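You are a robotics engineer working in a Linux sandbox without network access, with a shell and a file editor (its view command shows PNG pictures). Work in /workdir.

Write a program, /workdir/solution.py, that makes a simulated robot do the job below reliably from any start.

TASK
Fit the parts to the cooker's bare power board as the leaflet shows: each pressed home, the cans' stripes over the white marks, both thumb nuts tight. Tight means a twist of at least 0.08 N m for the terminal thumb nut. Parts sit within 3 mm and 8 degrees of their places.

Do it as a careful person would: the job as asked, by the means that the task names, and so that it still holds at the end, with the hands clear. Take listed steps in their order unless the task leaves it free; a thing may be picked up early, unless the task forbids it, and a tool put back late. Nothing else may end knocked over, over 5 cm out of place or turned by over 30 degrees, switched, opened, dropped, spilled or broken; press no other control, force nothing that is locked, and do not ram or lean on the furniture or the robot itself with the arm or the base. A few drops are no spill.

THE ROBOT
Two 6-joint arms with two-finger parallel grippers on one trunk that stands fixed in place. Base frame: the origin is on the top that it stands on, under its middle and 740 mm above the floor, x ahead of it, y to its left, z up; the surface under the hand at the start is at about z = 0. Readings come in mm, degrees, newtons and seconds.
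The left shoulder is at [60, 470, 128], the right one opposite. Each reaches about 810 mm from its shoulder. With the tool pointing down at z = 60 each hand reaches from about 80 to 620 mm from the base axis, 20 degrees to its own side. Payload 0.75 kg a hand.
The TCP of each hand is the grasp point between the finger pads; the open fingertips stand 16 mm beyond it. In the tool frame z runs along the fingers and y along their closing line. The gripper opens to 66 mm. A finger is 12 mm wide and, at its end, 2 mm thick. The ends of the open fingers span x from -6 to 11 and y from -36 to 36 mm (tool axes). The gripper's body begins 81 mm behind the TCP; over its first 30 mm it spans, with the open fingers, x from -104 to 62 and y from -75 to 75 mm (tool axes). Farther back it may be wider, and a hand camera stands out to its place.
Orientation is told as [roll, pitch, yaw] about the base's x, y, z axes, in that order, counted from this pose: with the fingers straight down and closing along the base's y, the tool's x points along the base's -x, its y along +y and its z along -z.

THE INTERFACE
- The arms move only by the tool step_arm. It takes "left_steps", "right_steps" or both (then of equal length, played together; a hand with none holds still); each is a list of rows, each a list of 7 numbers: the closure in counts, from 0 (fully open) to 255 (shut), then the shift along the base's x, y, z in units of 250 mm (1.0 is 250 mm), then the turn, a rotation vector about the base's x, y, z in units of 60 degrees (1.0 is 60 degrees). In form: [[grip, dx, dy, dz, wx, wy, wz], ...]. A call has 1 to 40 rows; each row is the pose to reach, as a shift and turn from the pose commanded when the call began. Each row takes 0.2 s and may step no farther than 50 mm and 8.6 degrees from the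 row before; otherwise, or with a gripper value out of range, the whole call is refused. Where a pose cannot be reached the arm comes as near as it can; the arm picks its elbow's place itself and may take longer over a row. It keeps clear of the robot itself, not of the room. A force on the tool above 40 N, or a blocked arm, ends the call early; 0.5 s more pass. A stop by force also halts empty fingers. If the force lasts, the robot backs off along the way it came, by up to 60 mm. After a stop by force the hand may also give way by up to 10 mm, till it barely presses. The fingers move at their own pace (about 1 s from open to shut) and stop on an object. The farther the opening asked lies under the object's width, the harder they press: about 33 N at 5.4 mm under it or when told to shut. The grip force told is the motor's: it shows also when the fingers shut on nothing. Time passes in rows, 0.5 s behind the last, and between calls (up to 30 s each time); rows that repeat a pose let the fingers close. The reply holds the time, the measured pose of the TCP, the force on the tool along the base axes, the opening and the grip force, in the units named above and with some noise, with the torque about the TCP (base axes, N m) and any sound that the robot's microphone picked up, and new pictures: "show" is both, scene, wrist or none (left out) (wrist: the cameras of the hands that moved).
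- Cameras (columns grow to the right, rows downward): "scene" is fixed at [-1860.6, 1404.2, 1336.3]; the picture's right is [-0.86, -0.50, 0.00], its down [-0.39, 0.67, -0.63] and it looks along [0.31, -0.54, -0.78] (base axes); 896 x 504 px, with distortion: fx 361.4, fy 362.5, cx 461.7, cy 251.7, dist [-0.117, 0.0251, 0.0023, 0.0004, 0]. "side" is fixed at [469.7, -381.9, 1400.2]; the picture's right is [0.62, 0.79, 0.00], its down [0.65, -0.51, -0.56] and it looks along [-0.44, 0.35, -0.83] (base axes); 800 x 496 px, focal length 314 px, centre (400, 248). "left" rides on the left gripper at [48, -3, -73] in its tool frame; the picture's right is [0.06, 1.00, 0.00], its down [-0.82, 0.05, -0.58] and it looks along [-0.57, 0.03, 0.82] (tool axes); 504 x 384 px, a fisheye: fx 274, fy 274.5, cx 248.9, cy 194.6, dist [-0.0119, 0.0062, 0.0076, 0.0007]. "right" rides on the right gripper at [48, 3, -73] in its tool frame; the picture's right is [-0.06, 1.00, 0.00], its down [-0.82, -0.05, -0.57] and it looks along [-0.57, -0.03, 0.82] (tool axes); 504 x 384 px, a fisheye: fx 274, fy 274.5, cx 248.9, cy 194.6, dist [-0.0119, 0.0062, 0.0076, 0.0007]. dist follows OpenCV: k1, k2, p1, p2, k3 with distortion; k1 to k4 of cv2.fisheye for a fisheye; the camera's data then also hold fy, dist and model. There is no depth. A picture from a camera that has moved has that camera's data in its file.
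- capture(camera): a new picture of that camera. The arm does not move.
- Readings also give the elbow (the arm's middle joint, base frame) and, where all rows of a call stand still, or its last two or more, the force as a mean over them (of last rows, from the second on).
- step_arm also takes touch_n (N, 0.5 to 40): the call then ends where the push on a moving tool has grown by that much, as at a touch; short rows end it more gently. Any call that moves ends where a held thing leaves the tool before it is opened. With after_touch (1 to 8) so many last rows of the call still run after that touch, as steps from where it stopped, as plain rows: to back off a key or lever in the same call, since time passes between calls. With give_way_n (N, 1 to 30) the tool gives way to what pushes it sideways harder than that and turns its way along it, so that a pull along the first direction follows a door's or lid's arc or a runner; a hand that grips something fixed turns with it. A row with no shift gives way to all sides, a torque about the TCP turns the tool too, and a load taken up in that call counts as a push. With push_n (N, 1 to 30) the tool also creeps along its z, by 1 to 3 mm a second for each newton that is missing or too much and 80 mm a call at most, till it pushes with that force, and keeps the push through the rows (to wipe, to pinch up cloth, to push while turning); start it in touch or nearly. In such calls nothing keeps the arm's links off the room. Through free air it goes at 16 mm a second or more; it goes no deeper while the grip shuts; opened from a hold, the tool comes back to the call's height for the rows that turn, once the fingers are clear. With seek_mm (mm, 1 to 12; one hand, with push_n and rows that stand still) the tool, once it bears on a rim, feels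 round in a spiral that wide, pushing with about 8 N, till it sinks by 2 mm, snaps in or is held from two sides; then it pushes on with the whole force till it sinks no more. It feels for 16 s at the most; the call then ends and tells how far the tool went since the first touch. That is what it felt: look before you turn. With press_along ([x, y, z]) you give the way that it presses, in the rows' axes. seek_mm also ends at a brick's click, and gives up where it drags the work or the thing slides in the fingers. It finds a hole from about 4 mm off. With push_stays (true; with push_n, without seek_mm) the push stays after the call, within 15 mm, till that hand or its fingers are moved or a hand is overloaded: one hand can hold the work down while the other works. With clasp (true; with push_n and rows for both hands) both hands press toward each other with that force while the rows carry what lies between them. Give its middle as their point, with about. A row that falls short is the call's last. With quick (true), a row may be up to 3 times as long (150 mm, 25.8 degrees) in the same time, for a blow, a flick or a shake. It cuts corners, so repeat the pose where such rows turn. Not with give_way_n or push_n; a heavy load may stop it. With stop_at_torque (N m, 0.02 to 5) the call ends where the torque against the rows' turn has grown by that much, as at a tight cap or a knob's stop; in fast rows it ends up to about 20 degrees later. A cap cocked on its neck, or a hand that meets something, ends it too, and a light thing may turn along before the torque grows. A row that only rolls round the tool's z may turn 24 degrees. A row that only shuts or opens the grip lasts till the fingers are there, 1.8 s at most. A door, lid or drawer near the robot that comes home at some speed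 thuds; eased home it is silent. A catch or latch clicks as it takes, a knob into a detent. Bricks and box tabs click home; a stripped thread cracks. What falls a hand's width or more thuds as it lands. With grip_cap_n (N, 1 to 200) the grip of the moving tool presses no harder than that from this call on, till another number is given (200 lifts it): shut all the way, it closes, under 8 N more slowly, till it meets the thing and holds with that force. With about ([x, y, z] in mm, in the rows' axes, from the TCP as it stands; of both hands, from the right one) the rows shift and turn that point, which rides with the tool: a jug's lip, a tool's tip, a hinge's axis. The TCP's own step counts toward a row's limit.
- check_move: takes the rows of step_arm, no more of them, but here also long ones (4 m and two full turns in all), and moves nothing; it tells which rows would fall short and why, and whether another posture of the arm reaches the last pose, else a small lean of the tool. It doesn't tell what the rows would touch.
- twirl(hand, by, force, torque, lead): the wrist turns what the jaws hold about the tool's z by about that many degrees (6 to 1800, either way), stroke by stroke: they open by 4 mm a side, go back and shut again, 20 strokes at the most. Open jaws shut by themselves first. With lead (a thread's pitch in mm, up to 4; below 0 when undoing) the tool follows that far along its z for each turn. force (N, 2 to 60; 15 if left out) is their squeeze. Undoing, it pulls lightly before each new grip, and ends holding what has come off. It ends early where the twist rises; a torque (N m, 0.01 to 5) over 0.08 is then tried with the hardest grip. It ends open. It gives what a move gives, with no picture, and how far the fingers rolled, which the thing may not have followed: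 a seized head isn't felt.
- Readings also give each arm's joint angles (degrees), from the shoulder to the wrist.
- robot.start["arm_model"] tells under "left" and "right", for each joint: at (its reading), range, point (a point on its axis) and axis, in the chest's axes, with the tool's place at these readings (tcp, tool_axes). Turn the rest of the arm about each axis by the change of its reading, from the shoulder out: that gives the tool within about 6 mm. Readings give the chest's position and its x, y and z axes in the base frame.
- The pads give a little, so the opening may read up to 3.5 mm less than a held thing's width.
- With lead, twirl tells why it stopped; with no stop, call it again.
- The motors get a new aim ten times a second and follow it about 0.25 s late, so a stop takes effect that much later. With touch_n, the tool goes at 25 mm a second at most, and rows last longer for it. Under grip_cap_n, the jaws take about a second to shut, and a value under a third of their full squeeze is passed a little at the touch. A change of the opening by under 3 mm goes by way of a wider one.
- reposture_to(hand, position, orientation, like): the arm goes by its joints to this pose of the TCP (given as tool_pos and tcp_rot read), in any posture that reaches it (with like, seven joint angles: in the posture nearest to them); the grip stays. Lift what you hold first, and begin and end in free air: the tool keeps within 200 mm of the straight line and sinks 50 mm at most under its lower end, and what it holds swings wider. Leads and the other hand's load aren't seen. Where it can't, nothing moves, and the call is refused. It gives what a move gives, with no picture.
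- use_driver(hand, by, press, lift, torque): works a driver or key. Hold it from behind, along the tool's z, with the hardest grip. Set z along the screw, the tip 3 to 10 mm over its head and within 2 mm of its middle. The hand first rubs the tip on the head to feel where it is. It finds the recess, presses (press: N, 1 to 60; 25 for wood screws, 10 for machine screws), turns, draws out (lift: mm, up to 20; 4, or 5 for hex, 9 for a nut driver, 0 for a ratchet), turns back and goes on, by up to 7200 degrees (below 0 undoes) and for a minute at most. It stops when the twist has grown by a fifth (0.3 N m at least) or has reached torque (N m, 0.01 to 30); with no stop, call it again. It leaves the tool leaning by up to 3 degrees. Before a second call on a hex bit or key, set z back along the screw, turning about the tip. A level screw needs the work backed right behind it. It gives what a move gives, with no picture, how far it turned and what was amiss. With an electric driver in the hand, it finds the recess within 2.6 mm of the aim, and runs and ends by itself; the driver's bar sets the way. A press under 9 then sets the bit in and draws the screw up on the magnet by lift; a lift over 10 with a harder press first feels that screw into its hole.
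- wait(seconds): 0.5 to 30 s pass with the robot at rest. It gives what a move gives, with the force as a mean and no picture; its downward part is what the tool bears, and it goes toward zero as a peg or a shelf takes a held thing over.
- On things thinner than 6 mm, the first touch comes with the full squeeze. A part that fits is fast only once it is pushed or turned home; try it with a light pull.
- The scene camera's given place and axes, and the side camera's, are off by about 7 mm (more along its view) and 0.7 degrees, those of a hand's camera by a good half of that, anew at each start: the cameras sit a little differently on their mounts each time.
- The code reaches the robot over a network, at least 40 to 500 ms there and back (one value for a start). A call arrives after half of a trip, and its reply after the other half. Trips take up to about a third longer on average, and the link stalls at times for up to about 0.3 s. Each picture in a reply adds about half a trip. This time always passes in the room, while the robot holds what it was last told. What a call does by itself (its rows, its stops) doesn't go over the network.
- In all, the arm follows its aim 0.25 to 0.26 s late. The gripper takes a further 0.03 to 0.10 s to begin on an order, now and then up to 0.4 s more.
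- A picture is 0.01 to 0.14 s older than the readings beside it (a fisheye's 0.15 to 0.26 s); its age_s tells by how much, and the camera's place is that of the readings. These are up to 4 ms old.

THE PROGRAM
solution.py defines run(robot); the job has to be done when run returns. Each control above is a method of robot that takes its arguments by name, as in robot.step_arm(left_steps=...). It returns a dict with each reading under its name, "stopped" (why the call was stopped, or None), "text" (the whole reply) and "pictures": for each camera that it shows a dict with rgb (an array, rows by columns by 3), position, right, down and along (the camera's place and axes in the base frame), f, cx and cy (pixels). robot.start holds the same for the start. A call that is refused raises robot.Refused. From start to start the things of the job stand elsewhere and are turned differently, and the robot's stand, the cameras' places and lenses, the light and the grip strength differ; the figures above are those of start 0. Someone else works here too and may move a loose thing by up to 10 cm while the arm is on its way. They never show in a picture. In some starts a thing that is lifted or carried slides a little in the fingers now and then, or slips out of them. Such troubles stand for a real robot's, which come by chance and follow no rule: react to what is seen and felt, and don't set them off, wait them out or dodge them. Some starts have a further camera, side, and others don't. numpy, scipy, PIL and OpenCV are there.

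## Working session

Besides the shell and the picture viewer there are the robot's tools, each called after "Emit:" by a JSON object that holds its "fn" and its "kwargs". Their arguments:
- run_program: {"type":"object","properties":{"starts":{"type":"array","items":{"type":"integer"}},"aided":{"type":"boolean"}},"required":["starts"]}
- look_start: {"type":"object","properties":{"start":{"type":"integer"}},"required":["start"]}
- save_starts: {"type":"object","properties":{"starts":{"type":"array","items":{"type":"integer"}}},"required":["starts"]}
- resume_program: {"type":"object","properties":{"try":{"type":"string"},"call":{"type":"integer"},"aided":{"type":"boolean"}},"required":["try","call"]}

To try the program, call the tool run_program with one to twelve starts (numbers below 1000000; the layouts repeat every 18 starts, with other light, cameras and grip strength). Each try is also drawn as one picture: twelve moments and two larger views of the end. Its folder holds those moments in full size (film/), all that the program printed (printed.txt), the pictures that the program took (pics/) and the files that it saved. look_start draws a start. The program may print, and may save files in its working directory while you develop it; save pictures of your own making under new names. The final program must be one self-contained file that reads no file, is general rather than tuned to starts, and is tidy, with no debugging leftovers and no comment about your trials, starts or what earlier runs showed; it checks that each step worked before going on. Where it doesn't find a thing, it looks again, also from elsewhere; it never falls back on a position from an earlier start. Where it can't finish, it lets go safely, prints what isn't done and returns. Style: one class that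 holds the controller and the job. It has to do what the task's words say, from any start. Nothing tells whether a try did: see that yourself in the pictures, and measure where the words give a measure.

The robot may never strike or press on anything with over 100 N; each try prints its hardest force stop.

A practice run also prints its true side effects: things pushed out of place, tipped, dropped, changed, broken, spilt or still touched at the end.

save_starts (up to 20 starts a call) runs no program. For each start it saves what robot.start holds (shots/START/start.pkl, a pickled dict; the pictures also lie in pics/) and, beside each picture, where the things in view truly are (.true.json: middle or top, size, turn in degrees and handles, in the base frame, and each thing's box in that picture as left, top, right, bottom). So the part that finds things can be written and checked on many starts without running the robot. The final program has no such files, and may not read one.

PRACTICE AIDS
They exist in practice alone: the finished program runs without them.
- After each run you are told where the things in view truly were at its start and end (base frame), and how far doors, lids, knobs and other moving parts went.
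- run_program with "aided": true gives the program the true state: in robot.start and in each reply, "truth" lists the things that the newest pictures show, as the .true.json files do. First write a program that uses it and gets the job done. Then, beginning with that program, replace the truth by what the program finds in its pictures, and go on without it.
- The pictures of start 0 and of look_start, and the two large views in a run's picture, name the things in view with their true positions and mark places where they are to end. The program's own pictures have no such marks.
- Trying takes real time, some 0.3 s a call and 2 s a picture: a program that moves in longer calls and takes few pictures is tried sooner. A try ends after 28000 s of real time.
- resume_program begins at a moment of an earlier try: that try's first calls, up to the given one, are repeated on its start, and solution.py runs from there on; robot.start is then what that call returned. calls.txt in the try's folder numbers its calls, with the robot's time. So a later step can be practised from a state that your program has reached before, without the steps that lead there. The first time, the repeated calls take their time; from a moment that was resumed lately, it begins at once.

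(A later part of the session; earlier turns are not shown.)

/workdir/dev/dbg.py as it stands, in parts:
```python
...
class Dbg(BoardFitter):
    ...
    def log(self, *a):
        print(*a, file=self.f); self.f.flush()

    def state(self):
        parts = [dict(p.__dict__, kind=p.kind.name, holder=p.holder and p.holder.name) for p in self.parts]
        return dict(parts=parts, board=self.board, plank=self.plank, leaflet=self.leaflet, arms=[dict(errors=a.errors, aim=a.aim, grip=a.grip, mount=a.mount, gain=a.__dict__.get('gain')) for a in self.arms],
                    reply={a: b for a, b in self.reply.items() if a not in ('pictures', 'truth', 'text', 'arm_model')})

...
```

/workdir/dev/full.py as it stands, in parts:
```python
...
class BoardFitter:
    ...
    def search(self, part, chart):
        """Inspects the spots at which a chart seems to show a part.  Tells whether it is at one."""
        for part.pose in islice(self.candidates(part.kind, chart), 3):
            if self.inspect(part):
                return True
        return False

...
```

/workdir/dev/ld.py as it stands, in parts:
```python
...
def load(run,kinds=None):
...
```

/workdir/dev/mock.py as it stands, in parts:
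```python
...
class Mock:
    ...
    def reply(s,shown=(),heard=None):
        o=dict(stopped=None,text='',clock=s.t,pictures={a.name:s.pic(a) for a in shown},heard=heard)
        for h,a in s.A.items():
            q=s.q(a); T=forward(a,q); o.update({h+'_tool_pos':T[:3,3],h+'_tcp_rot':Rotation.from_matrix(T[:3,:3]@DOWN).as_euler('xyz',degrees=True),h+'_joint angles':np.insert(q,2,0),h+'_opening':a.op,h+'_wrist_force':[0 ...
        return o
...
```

Emit:
{"fn": "run_program", "kwargs": {"starts": [95,90,91,97], "aided": true}}

```text
start 95: the program ran to its end; ended at 837 s after 438 calls; force stops 0; side effects: none; picture: runs/030_start95/film.png
truly, at the start (base frame, mm): power transistor middle [228.0, -200.0, 29.0], turned -90.0 degrees; bridge rectifier middle [338.0, -140.0, 29.0], turned -90.0 degrees; finned heat sink middle [167.0, 204.0, 22.0], turned 6.0 degrees; black box capacitor middle [486.0, -238.0, 9.0], turned 64.0 degrees; blue box capacitor middle [471.0, 287.0, 7.0], turned 152.0 degrees; ring choke middle [501.0, 71.0, 7.0], turned -174.0 degrees; yellow box capacitor middle [395.0, -257.0, 19.0], turned -109.0 degrees; disc varistor middle [283.0, 275.0, 27.0], turned -90.0 degrees; brown can capacitor middle [474.0, -181.0, 8.0], turned 66.0 degrees; small transformer middle [225.0, 375.0, 12.0], turned 162.0 degrees; blue can capacitor middle [437.0, 0.0, 18.0], turned 8.0 degrees; blue can capacitor middle [231.0, -247.0, 18.0], turned 135.0 degrees; round buzzer middle [436.0, -35.0, 21.0], turned 129.0 degrees; spring clip middle [194.0, 15.0, 26.0], turned -90.0 degrees; spring clip middle [194.0, -35.0, 26.0], turned -90.0 degrees; terminal thumb nut middle [310.0, 258.0, 27.0], turned -109.0 degrees
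truly, at the end (base frame, mm): power transistor middle [228.0, -200.0, 29.0], turned -90.0 degrees; bridge rectifier middle [338.0, -140.0, 29.0], turned -90.0 degrees; finned heat sink middle [167.0, 204.0, 22.0], turned 6.0 degrees; black box capacitor middle [486.0, -238.0, 9.0], turned 64.0 degrees; blue box capacitor middle [471.0, 287.0, 7.0], turned 152.0 degrees; ring choke middle [501.0, 71.0, 7.0], turned -174.0 degrees; yellow box capacitor middle [395.0, -257.0, 19.0], turned -109.0 degrees; brown can capacitor middle [474.0, -181.0, 8.0], turned 66.0 degrees; small transformer middle [225.0, 375.0, 12.0], turned 162.0 degrees; blue can capacitor middle [437.0, 0.0, 18.0], turned 8.0 degrees; blue can capacitor middle [231.0, -247.0, 18.0], turned 135.0 degrees; round buzzer middle [436.0, -35.0, 21.0], turned 129.0 degrees; spring clip middle [194.0, 15.0, 26.0], turned -90.0 degrees; spring clip middle [194.0, -35.0, 26.0], turned -90.0 degrees; terminal thumb nut middle [268.0, -52.0, 62.0], turned 172.0 degrees; terminal thumb nut middle [320.0, -52.0, 63.0], turned -23.0 degrees

start 90: the program ran to its end; ended at 787 s after 357 calls; force stops 0; side effects: none; picture: runs/030_start90/film.png
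truly, at the start (base frame, mm): power transistor middle [178.0, -250.0, 29.0], turned -90.0 degrees; bridge rectifier middle [288.0, -190.0, 29.0], turned -90.0 degrees; finned heat sink middle [161.0, 297.0, 20.0], turned -141.0 degrees; black box capacitor middle [373.0, -355.0, 9.0], turned -104.0 degrees; blue box capacitor middle [120.0, 218.0, 19.0], turned -24.0 degrees; ring choke middle [282.0, -327.0, 13.0], turned 90.0 degrees; yellow box capacitor middle [130.0, -331.0, 13.0], turned 115.0 degrees; disc varistor middle [233.0, 225.0, 27.0], turned -90.0 degrees; brown can capacitor middle [444.0, 7.0, 8.0], turned 1.0 degrees; small transformer middle [104.0, 85.0, 12.0], turned -95.0 degrees; blue can capacitor middle [216.0, -149.0, 18.0], turned 112.0 degrees; blue can capacitor middle [230.0, -338.0, 6.0], turned -101.0 degrees; round buzzer middle [437.0, -121.0, 7.0], turned -75.0 degrees; spring clip middle [144.0, -35.0, 26.0], turned -90.0 degrees; spring clip middle [144.0, -85.0, 26.0], turned -90.0 degrees; terminal thumb nut middle [225.0, 191.0, 27.0], turned -56.0 degrees
truly, at the end (base frame, mm): power transistor middle [178.0, -250.0, 29.0], turned -90.0 degrees; bridge rectifier middle [288.0, -190.0, 29.0], turned -90.0 degrees; finned heat sink middle [161.0, 297.0, 20.0], turned -141.0 degrees; black box capacitor middle [373.0, -355.0, 9.0], turned -104.0 degrees; blue box capacitor middle [120.0, 218.0, 19.0], turned -24.0 degrees; ring choke middle [282.0, -327.0, 13.0], turned 90.0 degrees; yellow box capacitor middle [130.0, -331.0, 13.0], turned 115.0 degrees; disc varistor middle [233.0, 225.0, 27.0], turned -90.0 degrees; brown can capacitor middle [444.0, 7.0, 8.0], turned 1.0 degrees; small transformer middle [104.0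, 85.0, 12.0], turned -95.0 degrees; blue can capacitor middle [216.0, -149.0, 18.0], turned 112.0 degrees; blue can capacitor middle [230.0, -338.0, 6.0], turned -101.0 degrees; round buzzer middle [437.0, -121.0, 7.0], turned -75.0 degrees; spring clip middle [144.0, -35.0, 26.0], turned -90.0 degrees; spring clip middle [144.0, -85.0, 26.0], turned -90.0 degrees; terminal thumb nut middle [219.0, -102.0, 62.0], turned -98.0 degrees

start 91: the program ran to its end; ended at 746 s after 314 calls; force stops 0; side effects: none; picture: runs/030_start91/film.png
truly, at the start (base frame, mm): power transistor middle [128.0, -200.0, 29.0], turned -90.0 degrees; bridge rectifier middle [238.0, -140.0, 29.0], turned -90.0 degrees; finned heat sink middle [51.0, 334.0, 16.0], turned -143.0 degrees; black box capacitor middle [360.0, -265.0, 13.0], turned 88.0 degrees; blue box capacitor middle [326.0, 171.0, 19.0], turned -155.0 degrees; ring choke middle [75.0, -301.0, 7.0], turned 73.0 degrees; yellow box capacitor middle [400.0, -34.0, 7.0], turned -122.0 degrees; disc varistor middle [183.0, 275.0, 27.0], turned -90.0 degrees; blue can capacitor middle [155.0, 318.0, 18.0], turned -176.0 degrees; blue can capacitor middle [320.0, -255.0, 18.0], turned 151.0 degrees; round buzzer middle [395.0, 162.0, 7.0], turned -98.0 degrees; spring clip middle [94.0, -35.0, 26.0], turned -90.0 degrees; terminal thumb nut middle [288.0, 227.0, 27.0], turned -13.0 degrees; terminal thumb nut middle [164.0, -200.0, 27.0], turned 63.0 degrees; power board leaflet middle [523.0, 91.0, 133.0], turned -90.0 degrees; circuit board holder middle [213.0, 35.0, 38.0], turned -90.0 degrees
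truly, at the end (base frame, mm): power transistor middle [128.0, -200.0, 29.0], turned -90.0 degrees; bridge rectifier middle [238.0, -140.0, 29.0], turned -90.0 degrees; finned heat sink middle [51.0, 334.0, 16.0], turned -142.0 degrees; black box capacitor middle [360.0, -265.0, 13.0], turned 88.0 degrees; blue box capacitor middle [326.0, 171.0, 19.0], turned -155.0 degrees; ring choke middle [75.0, -301.0, 7.0], turned 73.0 degrees; yellow box capacitor middle [400.0, -34.0, 7.0], turned -122.0 degrees; blue can capacitor middle [320.0, -255.0, 18.0], turned 151.0 degrees; round buzzer middle [395.0, 162.0, 7.0], turned -98.0 degrees; spring clip middle [94.0, 15.0, 26.0], turned -90.0 degrees; spring clip middle [94.0, -35.0, 26.0], turned -90.0 degrees; terminal thumb nut middle [169.0, -52.0, 62.0], turned 38.0 degrees; terminal thumb nut middle [221.0, -52.0, 62.0], turned -52.0 degrees; power board leaflet middle [523.0, 91.0, 133.0], turned -90.0 degrees; circuit board holder middle [213.0, 35.0, 38.0], turned -90.0 degrees

start 97: the program ran to its end; ended at 738 s after 363 calls; force stops 0; side effects: none; picture: runs/030_start97/film.png
truly, at the start (base frame, mm): power transistor middle [228.0, -200.0, 29.0], turned -90.0 degrees; bridge rectifier middle [338.0, -140.0, 29.0], turned -90.0 degrees; finned heat sink middle [462.0, 79.0, 17.0], turned -97.0 degrees; black box capacitor middle [287.0, -223.0, 31.0], turned -76.0 degrees; blue box capacitor middle [227.0, 359.0, 12.0], turned -127.0 degrees; ring choke middle [288.0, -291.0, 7.0], turned -10.0 degrees; yellow box capacitor middle [130.0, -156.0, 15.0], turned 168.0 degrees; disc varistor middle [283.0, 275.0, 27.0], turned -90.0 degrees; brown can capacitor middle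 [205.0, -319.0, 8.0], turned 81.0 degrees; small transformer middle [461.0, 308.0, 12.0], turned -109.0 degrees; blue can capacitor middle [474.0, 284.0, 6.0], turned -150.0 degrees; blue can capacitor middle [183.0, 208.0, 18.0], turned 92.0 degrees; round buzzer middle [205.0, 153.0, 21.0], turned 41.0 degrees; spring clip middle [194.0, 15.0, 26.0], turned -90.0 degrees; spring clip middle [194.0, -35.0, 26.0], turned -90.0 degrees; terminal thumb nut middle [376.0, 265.0, 27.0], turned -154.0 degrees
truly, at the end (base frame, mm): power transistor middle [228.0, -200.0, 29.0], turned -90.0 degrees; bridge rectifier middle [338.0, -140.0, 29.0], turned -90.0 degrees; finned heat sink middle [462.0, 79.0, 17.0], turned -97.0 degrees; black box capacitor middle [287.0, -223.0, 31.0], turned -76.0 degrees; blue box capacitor middle [227.0, 359.0, 12.0], turned -126.0 degrees; ring choke middle [288.0, -291.0, 7.0], turned -10.0 degrees; yellow box capacitor middle [130.0, -156.0, 15.0], turned 168.0 degrees; brown can capacitor middle [205.0, -319.0, 8.0], turned 81.0 degrees; small transformer middle [461.0, 308.0, 12.0], turned -109.0 degrees; spring clip middle [194.0, 15.0, 26.0], turned -90.0 degrees; spring clip middle [194.0, -35.0, 26.0], turned -90.0 degrees; terminal thumb nut middle [321.0, -52.0, 62.0], turned 172.0 degrees; terminal thumb nut middle [269.0, -52.0, 62.0], turned -127.0 degrees; circuit board holder middle [313.0, 35.0, 38.0], turned -90.0 degrees; circuit job board middle [308.0, 35.0, 16.0], turned -90.0 degrees
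```

```bash
cd /workdir/dev; for s in 95 97; do echo == $s; grep "^n.*stroke\|PROBE\|sits\|crack" ../runs/030_start$s/log.txt | sed 's/stopped=stopped in//;s/(right hand)//;s/stopped=None//;s/^n[0-9]* #[0-9]* //' | cut -c1-110; done
```

```text
== 95
stroke  q5=83.37 off=[0.7 -0.0 1.1] op=14.5 tz=0.01 
stroke  q5=83.10 off=[2.2 0.2 0.9] op=14.2 tz=0.07 
stroke  q5=83.34 off=[2.0 0.1 0.9] op=14.5 tz=0.06 
stroke  q5=83.17 off=[1.7 0.2 0.9] op=14.2 tz=0.06 
stroke  q5=83.39 off=[1.9 0.1 0.9] op=14.2 tz=0.08 
stroke  q5=83.38 off=[1.2 0.1 0.8] op=14.2 tz=0.01 
stroke  q5=83.27 off=[2.5 0.4 1.0] op=14.2 tz=0.09 
stroke  q5=83.35 off=[2.2 0.3 1.1] op=15.2 tz=0.03 
stroke  q5=83.31 off=[1.2 0.3 1.1] op=14.2 tz=0.03 
stroke  q5=-14.73 off=[0.8 0.1 0.6] op=14.9 tz=0.07  row 11 : the torque grew by
stroke  q5=82.77 off=[2.5 0.4 0.6] op=16.5 tz=0.19 
stroke  q5=82.97 off=[3.0 0.3 0.9] op=15.2 tz=0.08 
stroke  q5=83.26 off=[2.3 0.3 1.1] op=14.9 tz=0.04 
stroke  q5=-17.83 off=[0.9 -0.1 -0.0] op=14.5 tz=0.03  row 11 : the torque grew by
stroke  q5=83.35 off=[2.1 0.2 0.8] op=14.2 tz=0.03 
stroke  q5=83.69 off=[2.3 0.2 0.9] op=15.2 tz=0.02 
stroke  q5=83.39 off=[3.1 0.3 1.1] op=14.5 tz=0.09 
stroke  q5=83.31 off=[4.7 0.2 1.3] op=14.9 tz=0.05 
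stroke  q5=-81.82 off=[3.2 -0.4 -1.5] op=17.8 tz=-0.01  row 2 : the torque grew by 
stroke  q5=83.20 off=[4.9 0.4 1.5] op=14.5 tz=0.05 
stroke  q5=83.07 off=[3.9 0.2 1.6] op=14.9 tz=0.05 
stroke  q5=9.21 off=[2.6 0.1 1.3] op=14.2 tz=0.01  row 14 : the torque grew by
stroke  q5=83.48 off=[4.1 0.4 1.2] op=14.9 tz=0.06 
stroke  q5=-82.40 off=[1.3 -0.3 1.2] op=14.2 tz=0.05  row 2 : the torque grew by 
stroke  q5=-82.54 off=[3.1 -0.3 -1.2] op=17.8 tz=-0.05  row 2 : the torque grew by 
sits d[-0.2 0.3 -0.2] r[0.2 0.1 -0.2] TRUE[4.3 -2.0 0.2] tilt 0 score=25.01 share=0.66 flipped=25.02
PROBE open (172.0, 62.0) -0.02
PROBE roll -59.3 (172.0, 62.0) tz -0.11 17.8 24.0 [ 3.1 -0.2 16.7] 
PROBE roll -55.0 (172.0, 62.0) tz -0.13 17.2 24.1 [ 2.9 -0.2 16.9] 
PROBE roll -51.5 (172.0, 62.0) tz 0.00 14.5 24.2 [ 3.  -0.1 17.3] 
PROBE roll -47.4 (172.0, 62.0) tz -0.03 14.2 24.2 [ 3.1  0.2 17.1] 
PROBE roll -43.8 (172.0, 62.0) tz 0.06 14.2 24.2 [ 3.2  0.1 17.2] 
PROBE roll -40.1 (172.0, 62.0) tz 0.11 14.2 23.6 [ 3.3  0.2 17.1] 
PROBE roll -36.6 (172.0, 62.0) tz 0.14 14.2 23.9 [ 3.3  0.2 17.2] 
PROBE roll -32.3 (172.0, 62.0) tz 0.21 14.5 24.3 [ 3.3  0.1 17.2] 
PROBE roll -28.4 (172.0, 62.0) tz 0.24 14.9 23.6 [ 3.4  0.2 17.2] 
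PROBE roll -24.4 (172.0, 62.0) tz 0.16 14.9 24.5 [ 3.7  0.1 16.9] 
PROBE roll -20.3 (172.0, 62.0) tz 0.11 14.9 23.8 [ 3.5  0.1 16.9] 
PROBE roll -15.9 (172.0, 62.0) tz 0.11 15.2 24.3 [ 3.5  0.1 16.9] 
PROBE roll -13.0 (172.0, 62.0) tz 0.33 15.5 24.6 [ 3.5  0.2 16.8] 
stroke  q5=83.47 off=[3.0 0.2 1.1] op=14.9 tz=0.02 
stroke  q5=83.47 off=[3.2 0.3 1.1] op=14.2 tz=0.06 
stroke  q5=83.68 off=[3.5 0.3 1.0] op=14.9 tz=0.03 
stroke  q5=-19.33 off=[3.6 0.3 0.7] op=15.2 tz=0.01  row 11 : the torque grew by
stroke  q5=83.38 off=[3.4 0.2 0.9] op=14.9 tz=0.03 
stroke  q5=83.35 off=[3.0 0.1 0.9] op=14.2 tz=0.06 
stroke  q5=83.05 off=[3.1 0.3 0.9] op=15.2 tz=0.11 
stroke  q5=83.06 off=[3.3 0.5 1.0] op=14.2 tz=0.10 
stroke  q5=83.26 off=[4.2 0.3 1.0] op=14.9 tz=0.03 
stroke  q5=83.64 off=[3.3 0.4 0.8] op=14.2 tz=-0.01 
stroke  q5=65.68 off=[3.1 0.4 1.0] op=14.2 tz=0.00  row 21 : the torque grew by
stroke  q5=65.61 off=[1.4 0.3 0.9] op=14.2 tz=0.01  row 32 : the torque grew by
sits d[-0.3 -0.2 0.8] r[0.3 0.2 -0.1] TRUE[2.9 -2.7 0.2] tilt 0 score=4.04 share=0.67 flipped=4.04
PROBE open [] -0.05
PROBE roll -59.1 (16.0, 63.0) tz -0.12 17.2 24.3 [ 2.7 -0.4 16.4] 
PROBE roll -55.1 [] tz -0.15 16.8 23.9 [ 2.8 -0.4 16.6] 
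PROBE roll -51.1 [] tz -0.09 15.2 24.0 [ 2.9  0.  17. ] 
PROBE roll -48.1 [] tz 0.07 14.9 24.0 [ 2.9  0.  17. ] 
PROBE roll -44.0 [] tz 0.02 14.9 24.0 [ 3.   0.1 16.9] 
PROBE roll -40.1 [] tz 0.06 14.9 23.9 [ 2.9  0.  16.9] 
PROBE roll -36.2 [] tz 0.04 14.9 24.1 [ 2.9 -0.  16.8] 
PROBE roll -32.0 [] tz -0.02 14.9 23.9 [ 3.3  0.1 16.9] 
PROBE roll -27.9 (-7.0, 63.0) tz -0.02 14.9 24.3 [ 3.3  0.  16.9] 
PROBE roll -23.9 (-11.0, 63.0) tz 0.02 14.9 24.2 [ 3.3 -0.  16.9] 
PROBE roll -20.2 (-15.0, 63.0) tz 0.08 15.2 23.8 [ 3.1  0.  16.8] 
PROBE roll -16.1 (-19.0, 63.0) tz 0.08 14.9 23.9 [ 3.1  0.2 16.8] 
PROBE roll -12.3 (-23.0, 63.0) tz 0.06 14.9 23.9 [ 3.1 -0.  17. ] 
== 97
stroke  q5=83.18 off=[3.7 0.3 0.1] op=15.2 tz=0.05 
stroke  q5=83.23 off=[3.6 0.4 -0.7] op=14.2 tz=0.05 
stroke  q5=83.39 off=[3.1 0.3 0.4] op=14.5 tz=0.03 
stroke  q5=83.43 off=[2.6 0.4 -0.5] op=15.2 tz=0.05 
stroke  q5=83.33 off=[3.1 0.2 -0.5] op=14.2 tz=-0.02 
stroke  q5=83.40 off=[3.2 0.2 0.6] op=14.5 tz=0.00 
stroke  q5=83.47 off=[3.1 0.3 -0.7] op=14.9 tz=0.00 
stroke  q5=83.42 off=[3.7 0.4 0.1] op=14.2 tz=0.07 
stroke  q5=83.63 off=[3.5 0.4 0.2] op=14.5 tz=-0.01 
stroke  q5=83.32 off=[3.5 0.4 -0.1] op=14.9 tz=0.03 
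stroke  q5=83.44 off=[3.8 0.3 0.9] op=14.2 tz=0.01 
stroke  q5=83.20 off=[3.0 0.2 -0.1] op=14.9 tz=-0.02 
stroke  q5=83.23 off=[3.1 0.3 0.1] op=15.2 tz=0.04 
stroke  q5=71.72 off=[3.6 0.3 0.6] op=14.2 tz=0.04  row 22 : the torque grew by
stroke  q5=-52.95 off=[2.5 0.1 0.9] op=14.2 tz=0.05  row 7 : the torque grew by 
sits d[-0.1 0.0 -0.1] r[0.1 0.4 -0.0] TRUE[104.9 313.3 -34.5] tilt 0 score=13.49 share=0.71 flipped=13.49
PROBE open (-127.0, 62.0) 0.04
PROBE roll -59.6 (-127.0, 62.0) tz -0.04 13.9 32.0 [ 3.5 -0.  17. ] 
PROBE roll -56.1 (-128.0, 62.0) tz 0.15 13.9 32.2 [ 3.3 -0.1 17. ] 
PROBE roll -52.6 (-128.0, 62.0) tz 0.27 14.2 31.7 [ 3.3 -0.1 17. ] 
PROBE roll -48.4 (-128.0, 62.0) tz 0.20 14.5 31.8 [ 3.1 -0.  17. ] 
PROBE roll -44.6 (-128.0, 62.0) tz 0.26 14.5 32.5 [ 3.1 -0.1 16.9] 
PROBE roll -40.5 (-128.0, 62.0) tz 0.22 14.9 32.4 [ 3. -0. 17.] 
PROBE roll -36.3 (-128.0, 62.0) tz 0.09 14.9 32.2 [ 2.8  0.1 17. ] 
PROBE roll -32.2 (-128.0, 62.0) tz 0.12 14.9 31.9 [ 3.2  0.1 17. ] 
PROBE roll -28.2 (-128.0, 62.0) tz 0.05 14.9 32.0 [ 3.  -0.  16.9] 
PROBE roll -23.9 (-127.0, 62.0) tz 0.05 14.5 32.5 [ 3.   0.1 16.8] 
PROBE roll -19.8 (-127.0, 62.0) tz -0.01 14.2 31.8 [ 3.3  0.1 16.7] 
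PROBE roll -15.9 (-127.0, 62.0) tz -0.03 13.9 32.5 [ 3.3  0.1 16.7] 
PROBE roll -12.4 (-128.0, 62.0) tz 0.13 13.9 32.7 [ 3.2  0.1 16.7] 
stroke  q5=83.93 off=[-0.2 0.4 1.1] op=15.2 tz=0.02 
stroke  q5=83.65 off=[0.5 0.1 -0.5] op=14.2 tz=0.04 
stroke  q5=83.63 off=[0.0 0.4 1.2] op=14.5 tz=0.02 
stroke  q5=83.85 off=[0.9 0.1 1.4] op=15.2 tz=0.04 
stroke  q5=83.61 off=[0.2 0.1 0.8] op=14.2 tz=0.04 
stroke  q5=83.75 off=[0.4 0.0 -0.3] op=14.5 tz=0.02 
stroke  q5=83.70 off=[0.4 0.1 0.4] op=15.2 tz=0.03 
stroke  q5=84.03 off=[0.1 0.1 1.1] op=14.2 tz=-0.05 
stroke  q5=83.46 off=[1.0 0.2 -0.3] op=14.2 tz=0.05 
stroke  q5=83.73 off=[0.7 0.3 -0.1] op=14.9 tz=0.01 
stroke  q5=83.83 off=[0.8 0.2 -0.4] op=14.9 tz=0.03 
stroke  q5=83.66 off=[0.2 0.2 0.1] op=14.2 tz=0.04 
stroke  q5=83.61 off=[0.2 0.3 -0.0] op=14.5 tz=0.11 
stroke  q5=-45.66 off=[-0.4 0.1 0.9] op=14.2 tz=0.06  row 6 : the torque grew by 
stroke  q5=-40.75 off=[-1.0 0.0 0.4] op=14.2 tz=0.10  row 10 : the torque grew by
sits d[-0.2 0.1 -0.1] r[0.3 -0.4 0.0] TRUE[-2.3 -4.6 0.5] tilt 0 score=11.67 share=0.70 flipped=11.68
PROBE open (172.0, 62.0) 0.03
PROBE roll -59.7 (172.0, 62.0) tz 0.01 14.5 31.8 [ 3.1 -0.2 16.6] 
PROBE roll -55.8 (172.0, 62.0) tz 0.01 14.5 31.8 [ 3.3 -0.2 16.8] 
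PROBE roll -51.5 (172.0, 62.0) tz -0.05 14.2 32.0 [ 3.  -0.2 16.8] 
PROBE roll -48.2 (172.0, 62.0) tz 0.03 13.9 32.3 [ 3.1 -0.2 16.8] 
PROBE roll -44.3 (172.0, 62.0) tz 0.17 13.9 31.8 [ 3.1 -0.1 16.5] 
PROBE roll -40.8 (172.0, 62.0) tz 0.23 14.2 32.1 [ 3.  -0.1 16.5] 
PROBE roll -36.7 (172.0, 62.0) tz 0.28 14.5 31.2 [ 3.1 -0.1 16.5] 
PROBE roll -32.8 (172.0, 62.0) tz 0.22 14.9 31.8 [ 2.9  0.  16.5] 
PROBE roll -28.7 (172.0, 62.0) tz 0.20 14.9 31.7 [ 2.9  0.2 16.7] 
PROBE roll -24.6 (172.0, 62.0) tz 0.12 14.9 31.8 [ 2.9  0.2 16.5] 
PROBE roll -20.4 (172.0, 62.0) tz 0.13 14.9 32.3 [ 3.   0.1 16.8] 
PROBE roll -16.1 (172.0, 62.0) tz 0.04 14.9 31.8 [ 2.9  0.1 16.8] 
PROBE roll -12.3 (172.0, 62.0) tz 0.04 14.5 31.5 [ 2.7  0.1 16.9] 
```

```bash
cd /workdir/dev; cat > t3.py <<'E'
from nv import *
import re
for f in sorted(glob.glob('/workdir/runs/02[89]_start*/log.txt')):
    H={'l':[], 'r':[]}; S={'l':[], 'r':[]}; h='l'; tag=''
    for l in open(f):
        if l.startswith('  #'): h=l.split()[2]; who=l
        if '====' in l: tag=l.split('==== ')[1].split('  ')[0]
        m=re.search(r'pressed home  name=(.*) height=(\S+)',l)
        if m: H[h].append('%s %.1f'%(m[1][:2],float(m[2])))
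        m=re.search(r'stroke .*op=(\S+)',l)
        if m: S[h].append(float(m[1]))
    if not tag: continue
    fp=open(f[:-3]+'pkl','rb')
    while 1:
        k,t,x=pickle.load(fp)
        if k=='note': break
    print(f.split('start')[1][:3],H,'op %.1f %.1f'%(min(S['r']+S['l']),max(S['r']+S['l'])),x.state['arms'][1]['errors'][6:9],x.state['board'][2,3].round(1))
E
timeout 300 python3 t3.py; for s in 90 91; do echo == $s; grep "^n.*stroke\|sits\|crack" ../runs/030_start$s/log.txt | sed 's/stopped=stopped in//;s/(right hand)//;s/stopped=None//;s/^n[0-9]* #[0-9]* //' | cut -c1-70 | sed 's/stroke  q5=//; s/off=//' | paste - - - ; done; grep -n "nut\|POST" ../src/20_kit.py
```

```text
83/ {'l': ['cl -0.0'], 'r': ['cl -1.3', 'he -0.9', 'he -0.6']} op 12.9 14.8 [-3.2  0.6 -0.3] -0.0
85/ {'l': [], 'r': ['cl -0.2', 'he 0.1']} op 13.0 15.1 [-1.3 -2.2 -6.6] 0.7
86/ {'l': ['cl 0.1'], 'r': ['cl -1.0', 'he -0.9', 'he -0.9']} op 12.9 15.1 [-2.2 -3.   0.1] 0.2
87/ {'l': [], 'r': ['cl -0.7', 'he -0.6']} op 0.0 15.2 [ 2.   3.1 -4. ] -0.2
88/ {'l': ['he 0.0'], 'r': ['cl -2.2']} op 13.2 15.0 [ 3.  -5.6 -0.5] -0.2
89/ {'l': ['he 0.5', 'cl 0.4', 'he 0.6'], 'r': []} op 14.0 14.9 [ 3.2 -0.3 -1. ] -0.5
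100 {'l': [], 'r': ['cl -0.7', 'he -0.5']} op 12.3 14.5 [-1.2 -0.6 -1.7] -0.1
102 {'l': ['cl 0.4'], 'r': ['cl -0.8', 'he -0.7', 'he -0.7']} op 13.0 15.0 [ 1.9 -2.4 -0.8] -0.7
90/ {'l': ['cl -1.0'], 'r': ['he 0.1', 'he 0.2', 'bu -0.5']} op 10.0 15.1 [ 4.9  4.6 -8. ] 0.4
91/ {'l': ['he 1.1'], 'r': []} op 12.9 14.8 [ 7.1  2.2 -6.7] 0.1
92/ {'l': ['cl -1.2', 'he -0.7'], 'r': []} op 14.1 14.8 [ 8.5  1.8 -6.7] 0.6
93/ {'l': [], 'r': []} op 10.7 15.1 [ 2.   5.8 -5.2] -0.0
94/ {'l': ['cl 0.1', 'he 0.6'], 'r': []} op 13.9 15.4 [-2.1 -1.5 -3.1] 0.5
95/ {'l': ['he -0.8', 'cl -1.2', 'he -0.8'], 'r': ['cl 1.5']} op 0.0 15.5 [-0.3  6.  -4.1] 0.5
96/ {'l': ['cl -0.2'], 'r': ['he -0.8']} op 13.9 15.0 [  4.2   1.5 -10. ] -0.2
97/ {'l': ['he -0.0', 'he -0.2'], 'r': ['cl -2.1']} op 13.2 14.9 [-4.3 -0.7  2. ] 0.1
98/ {'l': ['cl 0.2'], 'r': ['he -0.8']} op 13.0 15.1 [-2.8 -1.7 -2.2] -1.7
99/ {'l': [], 'r': []} op 13.1 15.1 [ 3.2  2.2 -3.3] -0.2
== 90
83.22 [2.6 0.2 0.3] op=14.5 tz=0.10 	83.03 [3.2 -0.1 -0.5] op=14.8 tz=0.11 	83.33 [3.0 0.1 -0.5] op=14.2 tz=0.02 
83.50 [3.0 0.0 0.1] op=14.8 tz=0.04 	83.42 [3.2 0.0 -0.1] op=15.1 tz=0.08 	83.08 [3.2 0.0 0.5] op=14.1 tz=0.04 
83.41 [3.3 0.1 0.2] op=14.5 tz=0.01 	80.01 [2.5 0.1 -0.9] op=15.4 tz=-0.01  row 22 : the tor	83.41 [2.6 0.2 0.3] op=14.2 tz=0.08 
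83.40 [3.0 0.1 0.8] op=14.8 tz=0.01 	83.81 [2.6 0.1 -0.4] op=15.1 tz=0.00 	83.27 [2.6 0.0 0.1] op=14.2 tz=0.05 
83.26 [2.2 0.1 -0.3] op=14.5 tz=0.09 	83.29 [3.0 0.1 0.1] op=14.8 tz=0.09 	-79.91 [4.1 -0.2 0.7] op=14.2 tz=0.07  row 3 : the torq
-80.74 [3.3 -0.1 0.1] op=14.2 tz=-0.03  row 3 : the tor	sits d[-0.2 0.1 -0.1] r[0.1 0.3 -0.1] TRUE[-2.5 1.0 0.2] tilt 0 score=	83.57 [3.2 0.2 0.8] op=14.2 tz=0.00 
83.40 [2.8 0.0 0.1] op=14.5 tz=0.09 	83.19 [3.4 -0.0 -0.3] op=14.8 tz=0.03 	83.58 [3.2 -0.0 0.2] op=14.2 tz=-0.02 
83.50 [3.5 0.1 -0.5] op=14.5 tz=0.01 	83.32 [3.2 0.1 -0.4] op=15.1 tz=0.04 	83.00 [3.6 -0.0 0.5] op=14.2 tz=0.09 
83.11 [3.0 0.1 -0.0] op=14.7 tz=0.09 	74.51 [2.8 0.2 -0.6] op=15.0 tz=-0.01  row 22 : the tor	83.40 [3.3 0.0 -0.2] op=14.2 tz=0.05 
83.17 [3.4 0.1 -0.5] op=14.7 tz=0.09 	83.21 [3.4 0.2 0.0] op=15.1 tz=0.09 	83.18 [3.1 -0.1 0.5] op=14.2 tz=0.06 
14.10 [4.3 0.3 1.9] op=14.2 tz=-0.01  row 15 : the torq	-75.02 [3.4 0.0 0.8] op=14.2 tz=0.04  row 4 : the torqu	sits d[-0.3 0.2 -0.3] r[0.3 -0.3 -0.0] TRUE[-54.9 1.5 0.4] tilt 0 scor
== 91
83.69 [3.1 0.3 0.5] op=14.2 tz=0.00 	83.33 [2.4 0.2 -0.6] op=14.8 tz=0.02 	83.18 [2.6 0.0 -0.1] op=15.0 tz=0.09 
83.46 [2.8 0.3 0.3] op=14.2 tz=0.02 	83.37 [2.7 0.3 -0.3] op=14.6 tz=0.05 	83.35 [1.6 0.2 0.0] op=15.0 tz=0.01 
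83.38 [1.6 0.4 0.2] op=14.2 tz=0.06 	83.25 [2.3 0.2 -0.6] op=14.4 tz=0.02 	83.69 [1.8 0.2 0.1] op=15.0 tz=0.04 
82.95 [2.4 0.0 0.4] op=14.2 tz=0.06 	83.18 [2.4 0.2 -0.2] op=14.6 tz=0.09 	83.00 [2.3 0.1 -0.4] op=15.0 tz=0.06 
83.09 [2.5 0.2 -0.2] op=14.2 tz=0.09 	-30.75 [2.9 -0.1 0.9] op=14.2 tz=-0.02  row 9 : the tor	-71.45 [2.8 -0.2 -0.1] op=14.2 tz=0.10  row 5 : the tor
sits d[0.2 -0.2 -0.2] r[-0.3 -0.1 0.0] TRUE[0.1 1.3 0.5] tilt 0 score=	83.66 [-0.0 -0.2 0.1] op=14.1 tz=0.07 	83.97 [0.2 0.1 -0.3] op=14.6 tz=0.01 
83.86 [0.5 -0.0 0.3] op=15.0 tz=-0.01 	83.77 [0.3 -0.1 0.3] op=14.1 tz=0.00 	83.79 [0.6 0.0 0.3] op=14.6 tz=0.03 
83.67 [1.0 -0.0 -0.2] op=15.0 tz=-0.02 	83.76 [0.3 -0.1 -0.3] op=14.1 tz=-0.04 	83.89 [0.3 -0.0 -0.0] op=14.6 tz=-0.01 
83.57 [0.2 -0.0 0.1] op=15.0 tz=0.05 	83.98 [0.8 0.2 0.1] op=14.2 tz=-0.04 	83.77 [0.1 0.2 0.5] op=14.6 tz=0.05 
83.38 [0.3 0.1 -0.2] op=15.0 tz=0.06 	83.31 [0.4 0.1 0.0] op=14.2 tz=0.15 	-14.10 [-3.6 0.2 0.5] op=14.2 tz=0.02  row 11 : the tor
-71.75 [-1.8 0.2 0.2] op=14.4 tz=-0.02  row 4 : the tor	sits d[-0.3 -0.4 -0.6] r[-0.3 -0.2 -0.0] TRUE[-0.4 1.8 1.0] tilt 0 sco	
5:POSTS, POST_Z, STUD_Z = [(87, 8), (87, -44)], 56.0, 64.0
138:    kind_of('nut', POSTS, [('brass', drum([(16, 3), (16, 11)])), ('brass', drum([(10, 0), (10, 4)])),
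139:                           ('copper', drum([(5.4, 4), (5.4, 11.05)]))], [grip(None, 16, z=(7,))], seat=POST_Z, entry=STUD_Z - POST_Z),
160:                'brown can', 'black box', 'transformer', 'blue can', 'nut', 'buzzer']
```

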